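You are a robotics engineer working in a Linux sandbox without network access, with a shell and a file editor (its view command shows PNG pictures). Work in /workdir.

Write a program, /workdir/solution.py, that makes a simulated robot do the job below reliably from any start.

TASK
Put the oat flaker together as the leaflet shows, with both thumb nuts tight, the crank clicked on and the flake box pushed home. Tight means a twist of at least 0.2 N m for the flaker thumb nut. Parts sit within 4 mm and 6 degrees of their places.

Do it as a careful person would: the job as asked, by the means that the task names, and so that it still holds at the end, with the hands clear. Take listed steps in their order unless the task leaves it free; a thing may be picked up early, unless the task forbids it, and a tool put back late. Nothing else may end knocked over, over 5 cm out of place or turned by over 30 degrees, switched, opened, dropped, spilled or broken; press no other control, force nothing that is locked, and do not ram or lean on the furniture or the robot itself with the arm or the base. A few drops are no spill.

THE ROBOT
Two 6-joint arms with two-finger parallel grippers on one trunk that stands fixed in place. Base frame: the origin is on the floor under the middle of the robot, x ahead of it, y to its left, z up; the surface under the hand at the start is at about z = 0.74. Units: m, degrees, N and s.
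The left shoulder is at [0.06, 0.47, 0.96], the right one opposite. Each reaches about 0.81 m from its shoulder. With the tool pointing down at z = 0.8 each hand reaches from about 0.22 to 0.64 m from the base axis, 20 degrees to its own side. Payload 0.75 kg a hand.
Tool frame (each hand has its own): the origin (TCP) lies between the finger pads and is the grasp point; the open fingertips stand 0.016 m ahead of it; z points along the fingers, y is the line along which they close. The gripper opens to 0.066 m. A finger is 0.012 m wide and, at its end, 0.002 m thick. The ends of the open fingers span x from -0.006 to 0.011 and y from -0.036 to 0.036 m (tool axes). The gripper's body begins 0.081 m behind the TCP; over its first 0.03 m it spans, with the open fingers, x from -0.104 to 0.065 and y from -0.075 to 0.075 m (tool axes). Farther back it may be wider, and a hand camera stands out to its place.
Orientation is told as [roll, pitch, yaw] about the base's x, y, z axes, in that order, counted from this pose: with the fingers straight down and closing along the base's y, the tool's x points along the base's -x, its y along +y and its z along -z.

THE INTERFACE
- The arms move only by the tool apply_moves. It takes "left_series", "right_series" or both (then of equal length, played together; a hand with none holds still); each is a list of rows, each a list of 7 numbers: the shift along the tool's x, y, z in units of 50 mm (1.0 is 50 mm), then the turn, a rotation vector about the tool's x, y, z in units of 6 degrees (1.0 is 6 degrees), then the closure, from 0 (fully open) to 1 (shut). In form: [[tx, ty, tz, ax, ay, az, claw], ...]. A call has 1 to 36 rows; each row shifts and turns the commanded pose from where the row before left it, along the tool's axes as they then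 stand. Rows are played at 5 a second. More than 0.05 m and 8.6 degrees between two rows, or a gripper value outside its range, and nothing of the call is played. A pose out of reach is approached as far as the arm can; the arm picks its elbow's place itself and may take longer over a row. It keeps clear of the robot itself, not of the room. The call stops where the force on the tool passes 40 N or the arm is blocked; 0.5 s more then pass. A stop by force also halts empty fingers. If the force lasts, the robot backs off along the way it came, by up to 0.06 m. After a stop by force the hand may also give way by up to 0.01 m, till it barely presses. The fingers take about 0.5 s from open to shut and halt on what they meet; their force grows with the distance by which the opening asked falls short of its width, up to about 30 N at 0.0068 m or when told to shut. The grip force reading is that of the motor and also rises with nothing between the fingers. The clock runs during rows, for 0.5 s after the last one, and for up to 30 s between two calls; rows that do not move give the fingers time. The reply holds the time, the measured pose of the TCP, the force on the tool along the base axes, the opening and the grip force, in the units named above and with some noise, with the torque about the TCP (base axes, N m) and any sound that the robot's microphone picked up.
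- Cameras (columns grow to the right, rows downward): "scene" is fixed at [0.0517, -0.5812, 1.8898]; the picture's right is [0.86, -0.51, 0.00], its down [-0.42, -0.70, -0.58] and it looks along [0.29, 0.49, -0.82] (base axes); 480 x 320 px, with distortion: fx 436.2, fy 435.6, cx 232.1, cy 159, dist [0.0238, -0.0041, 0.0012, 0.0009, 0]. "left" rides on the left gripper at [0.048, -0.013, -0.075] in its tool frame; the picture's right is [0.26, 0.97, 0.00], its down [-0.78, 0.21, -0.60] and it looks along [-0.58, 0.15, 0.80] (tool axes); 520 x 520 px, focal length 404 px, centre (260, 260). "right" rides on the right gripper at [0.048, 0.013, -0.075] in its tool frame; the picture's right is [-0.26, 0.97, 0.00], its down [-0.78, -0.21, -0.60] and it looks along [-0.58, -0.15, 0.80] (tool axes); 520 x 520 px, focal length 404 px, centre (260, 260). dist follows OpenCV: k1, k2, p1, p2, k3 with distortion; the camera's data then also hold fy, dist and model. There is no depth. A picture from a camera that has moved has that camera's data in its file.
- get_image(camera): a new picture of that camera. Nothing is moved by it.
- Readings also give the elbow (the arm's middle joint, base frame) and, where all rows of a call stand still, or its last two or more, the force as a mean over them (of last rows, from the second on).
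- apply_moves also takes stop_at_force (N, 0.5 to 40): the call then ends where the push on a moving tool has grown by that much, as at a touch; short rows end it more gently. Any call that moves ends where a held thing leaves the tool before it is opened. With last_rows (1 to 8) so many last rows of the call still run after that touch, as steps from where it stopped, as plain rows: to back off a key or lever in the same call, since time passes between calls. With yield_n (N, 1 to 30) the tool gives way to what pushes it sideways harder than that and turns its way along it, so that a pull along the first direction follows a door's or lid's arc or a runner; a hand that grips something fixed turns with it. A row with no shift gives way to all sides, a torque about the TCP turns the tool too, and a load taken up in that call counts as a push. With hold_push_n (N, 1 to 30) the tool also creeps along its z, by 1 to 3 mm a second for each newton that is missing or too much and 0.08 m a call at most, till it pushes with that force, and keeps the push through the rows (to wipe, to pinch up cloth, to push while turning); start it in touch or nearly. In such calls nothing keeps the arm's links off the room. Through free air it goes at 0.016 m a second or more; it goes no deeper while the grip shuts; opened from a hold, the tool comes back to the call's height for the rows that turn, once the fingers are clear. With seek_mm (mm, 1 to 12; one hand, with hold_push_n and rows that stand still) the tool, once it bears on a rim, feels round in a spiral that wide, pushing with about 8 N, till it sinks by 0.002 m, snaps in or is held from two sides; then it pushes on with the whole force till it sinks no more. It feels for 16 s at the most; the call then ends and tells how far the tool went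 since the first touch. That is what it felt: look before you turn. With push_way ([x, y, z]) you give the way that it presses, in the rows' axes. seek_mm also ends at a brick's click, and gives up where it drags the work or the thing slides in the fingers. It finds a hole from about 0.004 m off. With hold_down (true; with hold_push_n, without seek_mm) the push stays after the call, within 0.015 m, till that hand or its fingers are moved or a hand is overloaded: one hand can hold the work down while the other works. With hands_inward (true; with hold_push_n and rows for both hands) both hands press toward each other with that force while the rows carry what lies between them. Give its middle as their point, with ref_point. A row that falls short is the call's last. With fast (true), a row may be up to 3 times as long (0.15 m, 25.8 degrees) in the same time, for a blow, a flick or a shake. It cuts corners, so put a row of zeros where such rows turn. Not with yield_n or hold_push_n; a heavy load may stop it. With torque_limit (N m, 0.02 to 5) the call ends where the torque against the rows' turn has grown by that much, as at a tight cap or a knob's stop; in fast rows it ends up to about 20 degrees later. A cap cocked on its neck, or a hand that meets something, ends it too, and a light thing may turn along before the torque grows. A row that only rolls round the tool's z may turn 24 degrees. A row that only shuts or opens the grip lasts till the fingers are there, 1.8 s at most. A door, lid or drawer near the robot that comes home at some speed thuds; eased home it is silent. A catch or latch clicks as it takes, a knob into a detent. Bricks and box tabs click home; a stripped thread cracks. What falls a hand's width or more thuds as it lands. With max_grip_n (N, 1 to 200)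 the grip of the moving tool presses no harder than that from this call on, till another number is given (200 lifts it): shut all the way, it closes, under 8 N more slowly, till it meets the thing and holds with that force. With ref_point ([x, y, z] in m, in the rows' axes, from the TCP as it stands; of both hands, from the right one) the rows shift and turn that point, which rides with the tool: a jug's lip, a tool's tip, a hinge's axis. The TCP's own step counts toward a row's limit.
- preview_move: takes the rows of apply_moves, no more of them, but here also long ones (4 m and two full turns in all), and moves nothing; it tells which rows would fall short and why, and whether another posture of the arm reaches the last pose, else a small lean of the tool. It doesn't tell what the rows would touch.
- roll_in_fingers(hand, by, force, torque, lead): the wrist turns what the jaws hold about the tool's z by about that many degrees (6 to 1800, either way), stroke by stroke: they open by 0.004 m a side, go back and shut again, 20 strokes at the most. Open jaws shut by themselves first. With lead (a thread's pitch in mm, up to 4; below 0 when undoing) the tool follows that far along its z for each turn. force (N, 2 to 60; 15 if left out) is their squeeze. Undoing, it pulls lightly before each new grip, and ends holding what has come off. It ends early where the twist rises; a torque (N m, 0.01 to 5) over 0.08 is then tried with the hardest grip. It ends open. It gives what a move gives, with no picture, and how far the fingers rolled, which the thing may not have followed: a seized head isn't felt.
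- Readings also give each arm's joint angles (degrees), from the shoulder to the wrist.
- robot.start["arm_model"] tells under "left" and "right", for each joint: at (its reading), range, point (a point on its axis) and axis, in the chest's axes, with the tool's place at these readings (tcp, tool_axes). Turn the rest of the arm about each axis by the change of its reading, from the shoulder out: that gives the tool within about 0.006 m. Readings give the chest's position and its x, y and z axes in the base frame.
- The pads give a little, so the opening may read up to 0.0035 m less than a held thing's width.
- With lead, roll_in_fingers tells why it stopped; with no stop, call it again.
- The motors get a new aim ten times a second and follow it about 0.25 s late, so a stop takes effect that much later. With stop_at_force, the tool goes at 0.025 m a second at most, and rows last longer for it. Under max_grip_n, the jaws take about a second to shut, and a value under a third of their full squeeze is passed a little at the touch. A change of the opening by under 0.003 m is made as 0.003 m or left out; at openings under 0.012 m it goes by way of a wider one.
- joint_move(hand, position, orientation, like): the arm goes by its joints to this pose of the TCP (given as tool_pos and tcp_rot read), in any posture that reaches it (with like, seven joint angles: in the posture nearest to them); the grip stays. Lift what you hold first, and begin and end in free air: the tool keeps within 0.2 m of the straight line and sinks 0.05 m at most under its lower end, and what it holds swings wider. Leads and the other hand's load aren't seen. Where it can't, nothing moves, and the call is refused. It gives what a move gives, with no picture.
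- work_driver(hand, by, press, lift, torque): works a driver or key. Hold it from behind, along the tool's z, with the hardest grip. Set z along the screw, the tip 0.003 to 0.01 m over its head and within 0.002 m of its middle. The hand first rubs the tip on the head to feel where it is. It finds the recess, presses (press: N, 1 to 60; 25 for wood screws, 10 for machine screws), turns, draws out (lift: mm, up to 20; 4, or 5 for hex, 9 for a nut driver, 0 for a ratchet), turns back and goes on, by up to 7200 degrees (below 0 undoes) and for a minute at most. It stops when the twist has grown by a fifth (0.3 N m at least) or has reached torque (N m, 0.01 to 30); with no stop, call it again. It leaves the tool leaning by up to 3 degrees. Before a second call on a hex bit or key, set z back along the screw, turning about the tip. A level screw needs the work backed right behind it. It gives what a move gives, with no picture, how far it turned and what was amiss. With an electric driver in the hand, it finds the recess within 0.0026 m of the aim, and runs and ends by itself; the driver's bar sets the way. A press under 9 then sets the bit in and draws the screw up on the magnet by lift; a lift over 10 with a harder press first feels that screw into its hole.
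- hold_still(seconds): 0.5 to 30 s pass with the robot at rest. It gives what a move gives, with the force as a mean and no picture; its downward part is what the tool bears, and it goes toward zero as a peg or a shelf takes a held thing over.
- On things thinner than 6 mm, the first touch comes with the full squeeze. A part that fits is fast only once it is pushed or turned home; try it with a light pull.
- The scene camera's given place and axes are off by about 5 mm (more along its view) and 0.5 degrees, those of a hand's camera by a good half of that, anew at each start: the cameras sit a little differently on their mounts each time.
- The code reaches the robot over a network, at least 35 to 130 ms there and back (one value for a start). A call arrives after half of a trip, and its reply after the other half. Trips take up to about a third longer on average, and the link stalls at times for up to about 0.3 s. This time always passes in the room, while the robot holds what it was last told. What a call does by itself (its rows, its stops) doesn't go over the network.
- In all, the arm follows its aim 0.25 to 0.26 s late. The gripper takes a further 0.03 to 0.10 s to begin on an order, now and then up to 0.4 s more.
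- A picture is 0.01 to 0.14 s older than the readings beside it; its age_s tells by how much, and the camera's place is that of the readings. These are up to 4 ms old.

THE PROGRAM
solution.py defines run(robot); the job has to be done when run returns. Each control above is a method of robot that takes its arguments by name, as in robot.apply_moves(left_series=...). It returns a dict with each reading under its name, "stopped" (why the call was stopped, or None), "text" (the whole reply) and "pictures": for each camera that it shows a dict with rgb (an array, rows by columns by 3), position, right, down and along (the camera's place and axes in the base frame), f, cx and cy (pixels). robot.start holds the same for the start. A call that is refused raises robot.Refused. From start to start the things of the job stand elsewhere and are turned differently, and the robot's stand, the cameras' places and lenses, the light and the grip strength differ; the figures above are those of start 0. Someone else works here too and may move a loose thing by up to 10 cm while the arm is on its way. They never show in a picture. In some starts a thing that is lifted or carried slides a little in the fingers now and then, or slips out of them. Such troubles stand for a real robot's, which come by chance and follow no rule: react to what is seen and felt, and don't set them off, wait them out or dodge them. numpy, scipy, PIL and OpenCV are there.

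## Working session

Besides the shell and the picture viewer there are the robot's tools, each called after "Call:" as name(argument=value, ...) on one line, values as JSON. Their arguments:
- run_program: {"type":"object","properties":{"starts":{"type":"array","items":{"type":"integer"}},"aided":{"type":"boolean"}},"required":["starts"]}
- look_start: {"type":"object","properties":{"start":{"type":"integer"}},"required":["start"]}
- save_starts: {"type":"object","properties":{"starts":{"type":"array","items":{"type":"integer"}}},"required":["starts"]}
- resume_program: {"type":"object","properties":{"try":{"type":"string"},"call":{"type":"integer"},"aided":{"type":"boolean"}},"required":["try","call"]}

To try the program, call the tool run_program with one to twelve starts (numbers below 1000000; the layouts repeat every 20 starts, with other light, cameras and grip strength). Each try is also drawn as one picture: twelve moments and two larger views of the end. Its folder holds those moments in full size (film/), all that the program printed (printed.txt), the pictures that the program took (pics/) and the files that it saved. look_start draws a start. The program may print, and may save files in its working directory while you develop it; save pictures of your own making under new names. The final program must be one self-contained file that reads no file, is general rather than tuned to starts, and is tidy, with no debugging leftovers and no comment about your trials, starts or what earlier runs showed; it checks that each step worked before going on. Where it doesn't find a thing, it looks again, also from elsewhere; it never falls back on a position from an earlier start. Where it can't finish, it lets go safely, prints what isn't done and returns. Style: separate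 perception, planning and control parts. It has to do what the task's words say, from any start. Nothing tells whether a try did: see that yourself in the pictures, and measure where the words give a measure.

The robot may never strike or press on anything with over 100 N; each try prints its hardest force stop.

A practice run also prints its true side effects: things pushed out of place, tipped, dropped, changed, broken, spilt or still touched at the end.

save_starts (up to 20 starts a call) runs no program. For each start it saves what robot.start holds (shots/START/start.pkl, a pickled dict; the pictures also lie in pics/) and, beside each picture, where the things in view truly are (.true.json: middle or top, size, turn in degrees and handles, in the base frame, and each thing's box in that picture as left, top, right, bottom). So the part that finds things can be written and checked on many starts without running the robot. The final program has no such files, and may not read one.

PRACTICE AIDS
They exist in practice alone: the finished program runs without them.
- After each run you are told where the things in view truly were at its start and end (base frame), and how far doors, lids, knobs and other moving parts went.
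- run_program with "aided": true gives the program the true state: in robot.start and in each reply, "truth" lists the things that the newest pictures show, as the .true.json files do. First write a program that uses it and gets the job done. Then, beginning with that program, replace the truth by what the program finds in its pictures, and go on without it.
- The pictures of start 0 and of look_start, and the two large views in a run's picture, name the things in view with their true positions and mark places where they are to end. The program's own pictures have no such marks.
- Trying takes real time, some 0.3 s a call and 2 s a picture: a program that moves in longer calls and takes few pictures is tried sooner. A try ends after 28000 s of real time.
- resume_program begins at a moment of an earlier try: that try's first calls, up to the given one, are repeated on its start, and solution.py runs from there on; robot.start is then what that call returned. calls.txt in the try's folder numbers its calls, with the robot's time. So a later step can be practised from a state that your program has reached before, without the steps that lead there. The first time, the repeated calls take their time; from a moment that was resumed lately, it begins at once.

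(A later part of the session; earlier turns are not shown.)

```bash
cd /workdir && wc -l src/*.py dev/*.py && ls runs
```

```text
    18 src/0_header.py
    94 src/a_geometry.py
   125 src/b_shapes.py
   135 src/c_parts.py
    93 src/d_chain.py
   333 src/e_perception.py
   129 src/f_planning.py
   149 src/g_control.py
   112 src/h_job.py
    82 dev/base0.py
    53 dev/debug.py
    20 dev/ex1.py
    33 dev/ex2.py
    30 dev/ex3.py
    13 dev/ex4.py
    44 dev/ex5.py
    26 dev/lib.py
    22 dev/m1.py
    52 dev/m2.py
     8 dev/m3.py
    27 dev/m4.py
    59 dev/m5.py
    23 dev/m6.py
    29 dev/m7.py
    16 dev/m8.py
    12 dev/mont.py
     5 dev/ov.py
   140 dev/pm.py
    17 dev/t1.py
    26 dev/t2.py
     8 dev/v1.py
    16 dev/x1.py
  1949 total
002_start7
003_start15
004_start15
005_start15
006_start15
007_start14
008_start15
008_start17
008_start9
009_start15
009_start9
010_start15
011_start15
011_start17
011_start9
012_start15
012_start17
012_start9
013_start17
013_start9
```

```bash
cd /workdir && cat src/0_header.py src/a_geometry.py src/b_shapes.py src/c_parts.py
```

```text
"""Puts the oat flaker together with two soft arms, guided by the hand cameras.

The parts are found by matching their shapes to the pictures. The same matching calibrates
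the arms, measures how a part lies in the fingers and checks that it sits in its place.
"""

import copy
import itertools
from collections import namedtuple
from functools import cache, cached_property

import cv2
import numpy as np
from numpy.lib.stride_tricks import sliding_window_view
from scipy.optimize import least_squares
from scipy.spatial import ConvexHull
from scipy.spatial.transform import Rotation

# ======================================================================================
# Geometry
# ======================================================================================

MM = 0.001
EX, EY, EZ = np.eye(3)
TOOL_DOWN = np.diag([-1.0, 1.0, -1.0])


def unit(v):
    return np.asarray(v, float) / np.linalg.norm(v)


def turn(vector):
    """Rotation matrix of a rotation vector (radians)."""
    return cv2.Rodrigues(np.asarray(vector, float))[0]


def turn_vector(matrix):
    return Rotation.from_matrix(matrix[:3, :3]).as_rotvec()


def about(axis, degrees):
    return turn(np.asarray(axis) * np.radians(degrees))


def pose(rotation=None, position=(0, 0, 0)):
    result = np.eye(4)
    if rotation is not None:
        result[:3, :3] = rotation
    result[:3, 3] = position
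    return result


def inverse(a):
    return pose(a[:3, :3].T, -a[:3, :3].T @ a[:3, 3])


def carry(a, points):
    """Points given in the frame of pose a, told in a's parent frame."""
    return np.asarray(points, float) @ a[:3, :3].T + a[:3, 3]


def shifted(a, shift):
    return pose(a[:3, :3], a[:3, 3] + shift)


def nudged(a, step):
    """Pose a, shifted by step[:3] and turned about its own origin by step[3:] (parent's axes)."""
    return pose(turn(step[3:]) @ a[:3, :3], a[:3, 3] + step[:3])


def difference(a, b):
    """The step that nudges b to a."""
    return np.r_[a[:3, 3] - b[:3, 3], turn_vector(a[:3, :3] @ b[:3, :3].T)]


def flat_pose(x, y, z, yaw=0.0):
    return pose(about(EZ, yaw), (x, y, z))


def heading(v):
    return np.degrees(np.arctan2(v[1], v[0]))


def wrapped(angle, period=360.0):
    return (angle + period / 2) % period - period / 2


def angle_between(a, b):
    return np.degrees(np.arccos(np.clip(unit(a) @ unit(b), -1, 1)))


def spread(shift_mm, turn_degrees):
    """Six standard deviations of a pose."""
    return np.r_[np.broadcast_to(shift_mm, 3) * MM, np.radians(np.broadcast_to(turn_degrees, 3))]


def leaning(yaw, tilt):
    """The tool's axes when tipped forward from pointing down and then turned about the vertical."""
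    return about(EZ, yaw) @ about(EY, -tilt) @ TOOL_DOWN


def lever(arm):
    """Maps a small step of a body at one point to its step at a point that lies this far off."""
    result = np.eye(6)
    result[:3, 3:] = np.cross(arm, np.eye(3))
    return result


def firmness(deviations, axes=np.eye(3), pivot=(0, 0, 0)):
    """Inverse covariance of a pose, from six standard deviations along given axes at a point off its origin."""
    scaled = np.kron(np.eye(2), axes[:3, :3].T) @ lever(pivot) / deviations[:, None]
    return scaled.T @ scaled
# ======================================================================================
# Shapes: every thing is a union of convex solids, given in mm
# ======================================================================================

BACKGROUND, WOOD, WALNUT, GREEN, BRASS, BLACK, STEEL, HOLE, FINGER = range(9)


def cuboid(x, y, z):
    return np.array(list(itertools.product(x, y, z)), float)


def slab(outline_xz, y):
    return np.array([(x, side, z) for x, z in outline_xz for side in y], float)


def lathe(axis, centre, profile, facets=24):
    """Round solid along a base axis; the profile lists (place along the axis, radius)."""
    angles = np.arange(facets) * 2 * np.pi / facets
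    ring = np.c_[np.cos(angles), np.sin(angles)] * (1 + (np.pi / facets) ** 2 / 3)
    return np.vstack([np.insert(centre + radius * ring, axis, along, axis=1) for along, radius in profile])


def funnel_walls(low, high, wall):
    """The four walls of a rectangular duct between two levels (half x, half y, z)."""
    walls = []
    for axis, sign in itertools.product((0, 1), (-1, 1)):
        corners = []
        for (half_x, half_y, z), inset, end in itertools.product((low, high), (0, wall), (-1, 1)):
            signs = (sign, end) if axis == 0 else (end, sign)
            corners.append((signs[0] * (half_x - inset), signs[1] * (half_y - inset), z))
        walls.append(np.array(corners))
    return walls


def ball_around(points):
    middle = (points.min(0) + points.max(0)) / 2
    return middle, np.linalg.norm(points - middle, axis=1).max()


class Shape:
    """Faces and edges of a list of (material, corner points) solids."""

    def __init__(self, solids, name=""):
        planes, materials, starts, edges, corners = [], [], [], [], []
        for material, points in solids:
            hull = ConvexHull(points * MM)
            alike = np.abs(hull.equations[:, None] - hull.equations[None]).max(2) < 1e-6
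            firsts, face_of = np.unique(alike.argmax(1), return_inverse=True)
            for facet, neighbours in enumerate(hull.neighbors):
                for corner, other in enumerate(neighbours):
                    if other > facet and face_of[other] != face_of[facet]:
                        ends = np.delete(hull.simplices[facet], corner) + len(corners)
                        edges.append([*ends, face_of[facet] + len(planes), face_of[other] + len(planes)])
            starts.append(len(planes))
            planes.extend(hull.equations[firsts])
            materials.extend([material] * len(firsts))
            corners.extend(hull.points)
        self.planes, self.materials = np.array(planes), np.array(materials)
        self.edges, self.corners = np.array(edges), np.array(corners)
        self.solids = list(zip(starts, starts[1:] + [len(planes)]))
        self.recipe, self.name = solids, name
        self.balls = [ball_around(points * MM) for _, points in solids]
        self.middle, self.radius = ball_around(self.corners)

    @cached_property
    def skin(self):
        """Points some millimetres apart along all edges."""
        points = np.vstack([np.linspace(a, b, 2 + int(np.linalg.norm(a - b) / 0.006))
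                            for a, b in self.corners[self.edges[:, :2]]])
        return points[np.unique(np.round(points / 0.003), axis=0, return_index=True)[1]]

    def distance(self, points):
        """How far the nearest of the points stays outside, at the least."""
        points = points[np.linalg.norm(points - self.middle, axis=1) < self.radius + 0.03]
        heights = self.planes[:, :3] @ points.T + self.planes[:, 3:]
        return min(heights[first:last].max(0).min(initial=0.03) for first, last in self.solids)

    def cast(self, eye, rays):
        """Distance to the first face that each unit ray from the eye meets, and that face."""
        distance, face = np.full(len(rays), np.inf), np.zeros(len(rays), int)
        heights = self.planes[:, :3] @ eye + self.planes[:, 3]
        for (first, last), (middle, radius) in zip(self.solids, self.balls):
            to_middle = middle - eye
            near = np.flatnonzero((rays @ to_middle) ** 2 > to_middle @ to_middle - radius ** 2)
            if not len(near):
                continue
            slopes = rays[near] @ self.planes[first:last, :3].T + 1e-12
            reach = -heights[first:last] / slopes
            entries = np.where(slopes < 0, reach, -np.inf)
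            entry = entries.max(1)
            hit = (entry < np.where(slopes > 0, reach, np.inf).min(1)) & (entry > 0) & (entry < distance[near])
            distance[near[hit]] = entry[hit]
            face[near[hit]] = first + entries[hit].argmax(1)
        return distance, face

    def edge_samples(self, eye, spacing):
        """Edges (two corner numbers each) and places on them, a given view angle apart, that may show."""
        a, b, left, right = self.edges.T
        facing = self.planes[:, :3] @ eye + self.planes[:, 3] > 0
        sharp = (self.planes[left, :3] * self.planes[right, :3]).sum(1) < 0.9
        shows = (facing[left] != facing[right]) | (facing[left] & sharp)
        rays = self.corners - eye
        rays /= np.linalg.norm(rays, axis=1)[:, None]
        lengths = np.linalg.norm(rays[a] - rays[b], axis=1) * shows
        ends = np.cumsum(lengths)
        places = np.arange(spacing / 2, ends[-1], spacing)
        edge = np.searchsorted(ends, places)
        return a[edge], b[edge], (ends[edge] - places) / lengths[edge]


def joined(bodies, name=""):
    """One shape made of several (shape, pose) bodies."""
    return Shape([(material, carry(place, points * MM) / MM)
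                  for shape, place in bodies for material, points in shape.recipe], name)


def clearance(shape, place, bodies):
    """The least distance from a shape to other (shape, pose) bodies, up to 3 cm."""
    least = 0.03
    for other, where in bodies:
        between = inverse(where) @ place
        if np.linalg.norm(carry(between, shape.middle) - other.middle) < shape.radius + other.radius + least:
            least = min(least, other.distance(carry(between, shape.skin)),
                        shape.distance(carry(inverse(between), other.skin)))
    return least
def frame_solids():
    base = np.vstack([cuboid((-66, 66), (-80, 80), (1, 10.8)), cuboid((-64.8, 64.8), (-78.8, 78.8), (0, 12))])
    solids = [(GREEN, base), (WOOD, cuboid((44.3, 50), (-28, 28), (12, 68)))]
    middle_tooth = [(-11.2, 86), (-11.2, 97), (-9.7, 98.5), (9.7, 98.5), (11.2, 97), (11.2, 86)]
    ledge = [(20, 86), (20, 97), (21.5, 98.5), (50, 98.5), (50, 86)]
    for side in (-1, 1):
        y = (28 * side, 46.1 * side)
        solids += [(WOOD, cuboid((-50, 50), y, (12, 86))), (WOOD, slab(middle_tooth, y)),
                   (STEEL, lathe(2, (-39 * side, 37 * side), [(123.2, 3), (154.5, 3)], 16))]
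        for end in (-1, 1):
            solids += [(WOOD, slab([(end * x, z) for x, z in ledge], y)),
                       (WOOD, cuboid((23 * end, 50 * end), y, (98.5, 123.2)))]
    return solids


def roller_solids(axle_end):
    return [(STEEL, lathe(1, (0, 0), [(-25.1, 15), (25.1, 15)])),
            (STEEL, lathe(1, (0, 0), [(-axle_end, 3), (1 - axle_end, 4), (45, 4), (46, 3)], 16))]


def block_solids():
    solids = [(WALNUT, slab([(end * x, z) for end in (-1, 1) for x, z in ((20.8, 4), (22.3, 5.5), (22.3, 28.5))],
                            (-9.5, 9.5)))]
    for side in (-1, 1):
        solids += [(WALNUT, cuboid((-27.9, 27.9), (9.5 * side, 12.6 * side), (13.7, 28.5))),
                   (WALNUT, cuboid((11.8 * side, 19.4 * side), (-9, 9), (0, 4)))]
    return solids


def cover_solids():
    solids = [(WOOD, cuboid((-50, 50), (-46, 46), (0, 7.9))), (HOLE, lathe(2, (0, 0), [(7, 12.9), (7.92, 12.9)]))]
    solids += [(STEEL, wall) for wall in funnel_walls((20.2, 23.2, 7.9), (20.2, 23.2, 22), 3)]
    return solids + [(HOLE, lathe(2, (-39 * side, 37 * side), [(7, 3.7), (7.92, 3.7)], 16)) for side in (-1, 1)]


def nut_solids():
    return [(BLACK, lathe(2, (0, 0), [(0, 9), (15, 9)])), (BLACK, lathe(2, (0, 0), [(15, 13.2), (26, 13.2)])),
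            (HOLE, lathe(2, (0, 0), [(25, 3.1), (26.02, 3.1)], 16))]


def hopper_solids():
    levels = [(14.9, 17.5, 0), (14.9, 17.5, 20.6), (44, 29, 58.3), (44, 29, 72)]
    return [(STEEL, wall) for low, high in zip(levels, levels[1:]) for wall in funnel_walls(low, high, 2.1)]


def crank_solids():
    return [(BRASS, lathe(1, (0, 0), [(0, 11), (-26, 11)])), (HOLE, lathe(1, (0, 0), [(0.02, 5.2), (-1, 5.2)], 16)),
            (BRASS, cuboid((-61.6, 0), (-19.2, -24.7), (-6.2, 6.2))),
            (WALNUT, lathe(1, (-55, 0), [(-24.5, 7.9), (-28, 10.6), (-70.3, 10.6), (-74, 7.9)]))]


def box_solids():
    solids = [(WOOD, wall) for wall in funnel_walls((48.7, 26.7, 0), (48.7, 26.7, 45), 3.7)]
    return solids + [(WOOD, cuboid((-45, 45), (-23, 23), (0, 3))), (WALNUT, cuboid((-54.3, -48.7), (-27, 27), (0, 52))),
                     (WALNUT, lathe(0, (0, 27.7), [(-54.3, 5.7), (-71.5, 8.7)]))]


FULL_GAP = 0.066


def finger_solids(gap):
    """Both fingers in the tool frame: a blade and a heel each."""
    blade = np.vstack([cuboid((-1.64, 8.28), (0.08, 1.88), (15.8,)), cuboid((-24.84, 21.53), (6.48, 30.7), (-50,))])
    heel = np.vstack([cuboid((-25, 22), (6.5, 30), (-50, -81)), cuboid((-31, 29), (8, 30), (-60, -72))])
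    return [(FINGER, (points + (0, gap / MM / 2, 0)) * (1, side, 1)) for points in (blade, heel) for side in (-1, 1)]


def hand_solids(gap):
    """The fingers with their rail, the housing and the camera."""
    return finger_solids(gap) + [(FINGER, cuboid((-31, 31), (-75, 75), (-81, -200))),
                                 (FINGER, cuboid((-104, 0), (-35, 35), (-81, -160))),
                                 (FINGER, cuboid((30, 65), (-35, 35), (-68, -115)))]


# ======================================================================================
# The parts: how each can be held and where the leaflet puts it
# ======================================================================================

Grip = namedtuple("Grip", "tool width cost")
Kind = namedtuple("Kind", "shape side twins grips rivals", defaults=[()])
Step = namedtuple("Step", "kind seat way entry clear")


def grips(point, depth, width, yaws, tilts, spins=(0,), best_tilt=0):
    """Tool poses in a part's frame that pinch a point of it (mm), so far ahead of the TCP."""
    found = []
    for yaw, tilt, spin in itertools.product(yaws, tilts, spins):
        rotation = about(EY, spin) @ leaning(yaw, tilt)
        found.append(Grip(pose(rotation, (point - rotation @ (2.7, 0, depth)) * MM), width * MM, abs(tilt - best_tilt)))
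    return found


def turns(axis, step):
    return [pose(about(axis, angle)) for angle in range(0, 360, step)]


SAME, REVERSED = turns(EZ, 180)
TILTS = range(-45, 46, 5)
ROLLER_GRIPS = grips((0, 0, 0), 8, 30, (90, -90), range(-10, 11, 5), range(-30, 31, 5))
FRAME = Shape(frame_solids(), "frame")
SHORT_SHAPE, LONG_SHAPE = Shape(roller_solids(46), "short roller"), Shape(roller_solids(76), "long roller")

SHORT_ROLLER = Kind(SHORT_SHAPE, "right", [a @ b for a in turns(EY, 5) for b in (SAME, REVERSED)], ROLLER_GRIPS,
                    [(LONG_SHAPE, SAME), (LONG_SHAPE, REVERSED)])
LONG_ROLLER = Kind(LONG_SHAPE, "right", turns(EY, 5), ROLLER_GRIPS, [(SHORT_SHAPE, SAME), (LONG_SHAPE, REVERSED)])
BLOCK = Kind(Shape(block_solids(), "bearing block"), "left", (SAME, REVERSED),
             grips((0, 0, 22.5), 7, 25.2, (0, 180), TILTS))
COVER = Kind(Shape(cover_solids(), "cover"), "left", (SAME, REVERSED),
             grips((0, 0, 17), 10, 46.4, (0, 180), TILTS) + grips((0, 0, 17), 10, 40.4, (90, -90), TILTS))
NUT = Kind(Shape(nut_solids(), "thumb nut"), "right", turns(EZ, 15),
           grips((0, 0, 20.5), 8, 26, range(0, 360, 15), range(0, 31, 5)))
HOPPER = Kind(Shape(hopper_solids(), "hopper"), "left", (SAME, REVERSED), grips((0, 0, 65), 7, 58, (0, 180), TILTS))
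CRANK = Kind(Shape(crank_solids(), "crank"), "right", turns(EY, 10),
             grips((-55, -42, 0), 10, 21.2, (90,), range(20, 51, 5), best_tilt=35))
BOX = Kind(Shape(box_solids(), "flake box"), "left", (SAME,),
           grips((-36, 0, 33), 2, 53.4, (0,), range(25, 61, 5), best_tilt=40))


def seat(x, y, z):
    return pose(None, np.array([x, y, z]) * MM)


# Seat in the frame, way in, and the distances from the seat at which a part enters its fit and is clear of all.
LEAFLET = [
    Step(SHORT_ROLLER, seat(15.6, 0, 90), -EZ, 12.5 * MM, 45 * MM),
    Step(LONG_ROLLER, seat(-15.6, 0, 90), -EZ, 12.5 * MM, 45 * MM),
    Step(BLOCK, seat(0, -37, 94.6), -EZ, 25 * MM, 38 * MM),
    Step(BLOCK, seat(0, 37, 94.6), -EZ, 25 * MM, 38 * MM),
    Step(COVER, seat(0, 0, 123.2), -EZ, 31.5 * MM, 45 * MM),
    Step(NUT, seat(-39, 37, 131.1), -EZ, 23.5 * MM, 38 * MM),
    Step(NUT, seat(39, -37, 131.1), -EZ, 23.5 * MM, 38 * MM),
    Step(HOPPER, seat(0, 0, 131.1), -EZ, 14 * MM, 35 * MM),
    Step(CRANK, seat(-15.6, -54, 90), EY, 22 * MM, 40 * MM),
    Step(BOX, seat(-4.4, 0, 12), EX, 95 * MM, 125 * MM),
]
```

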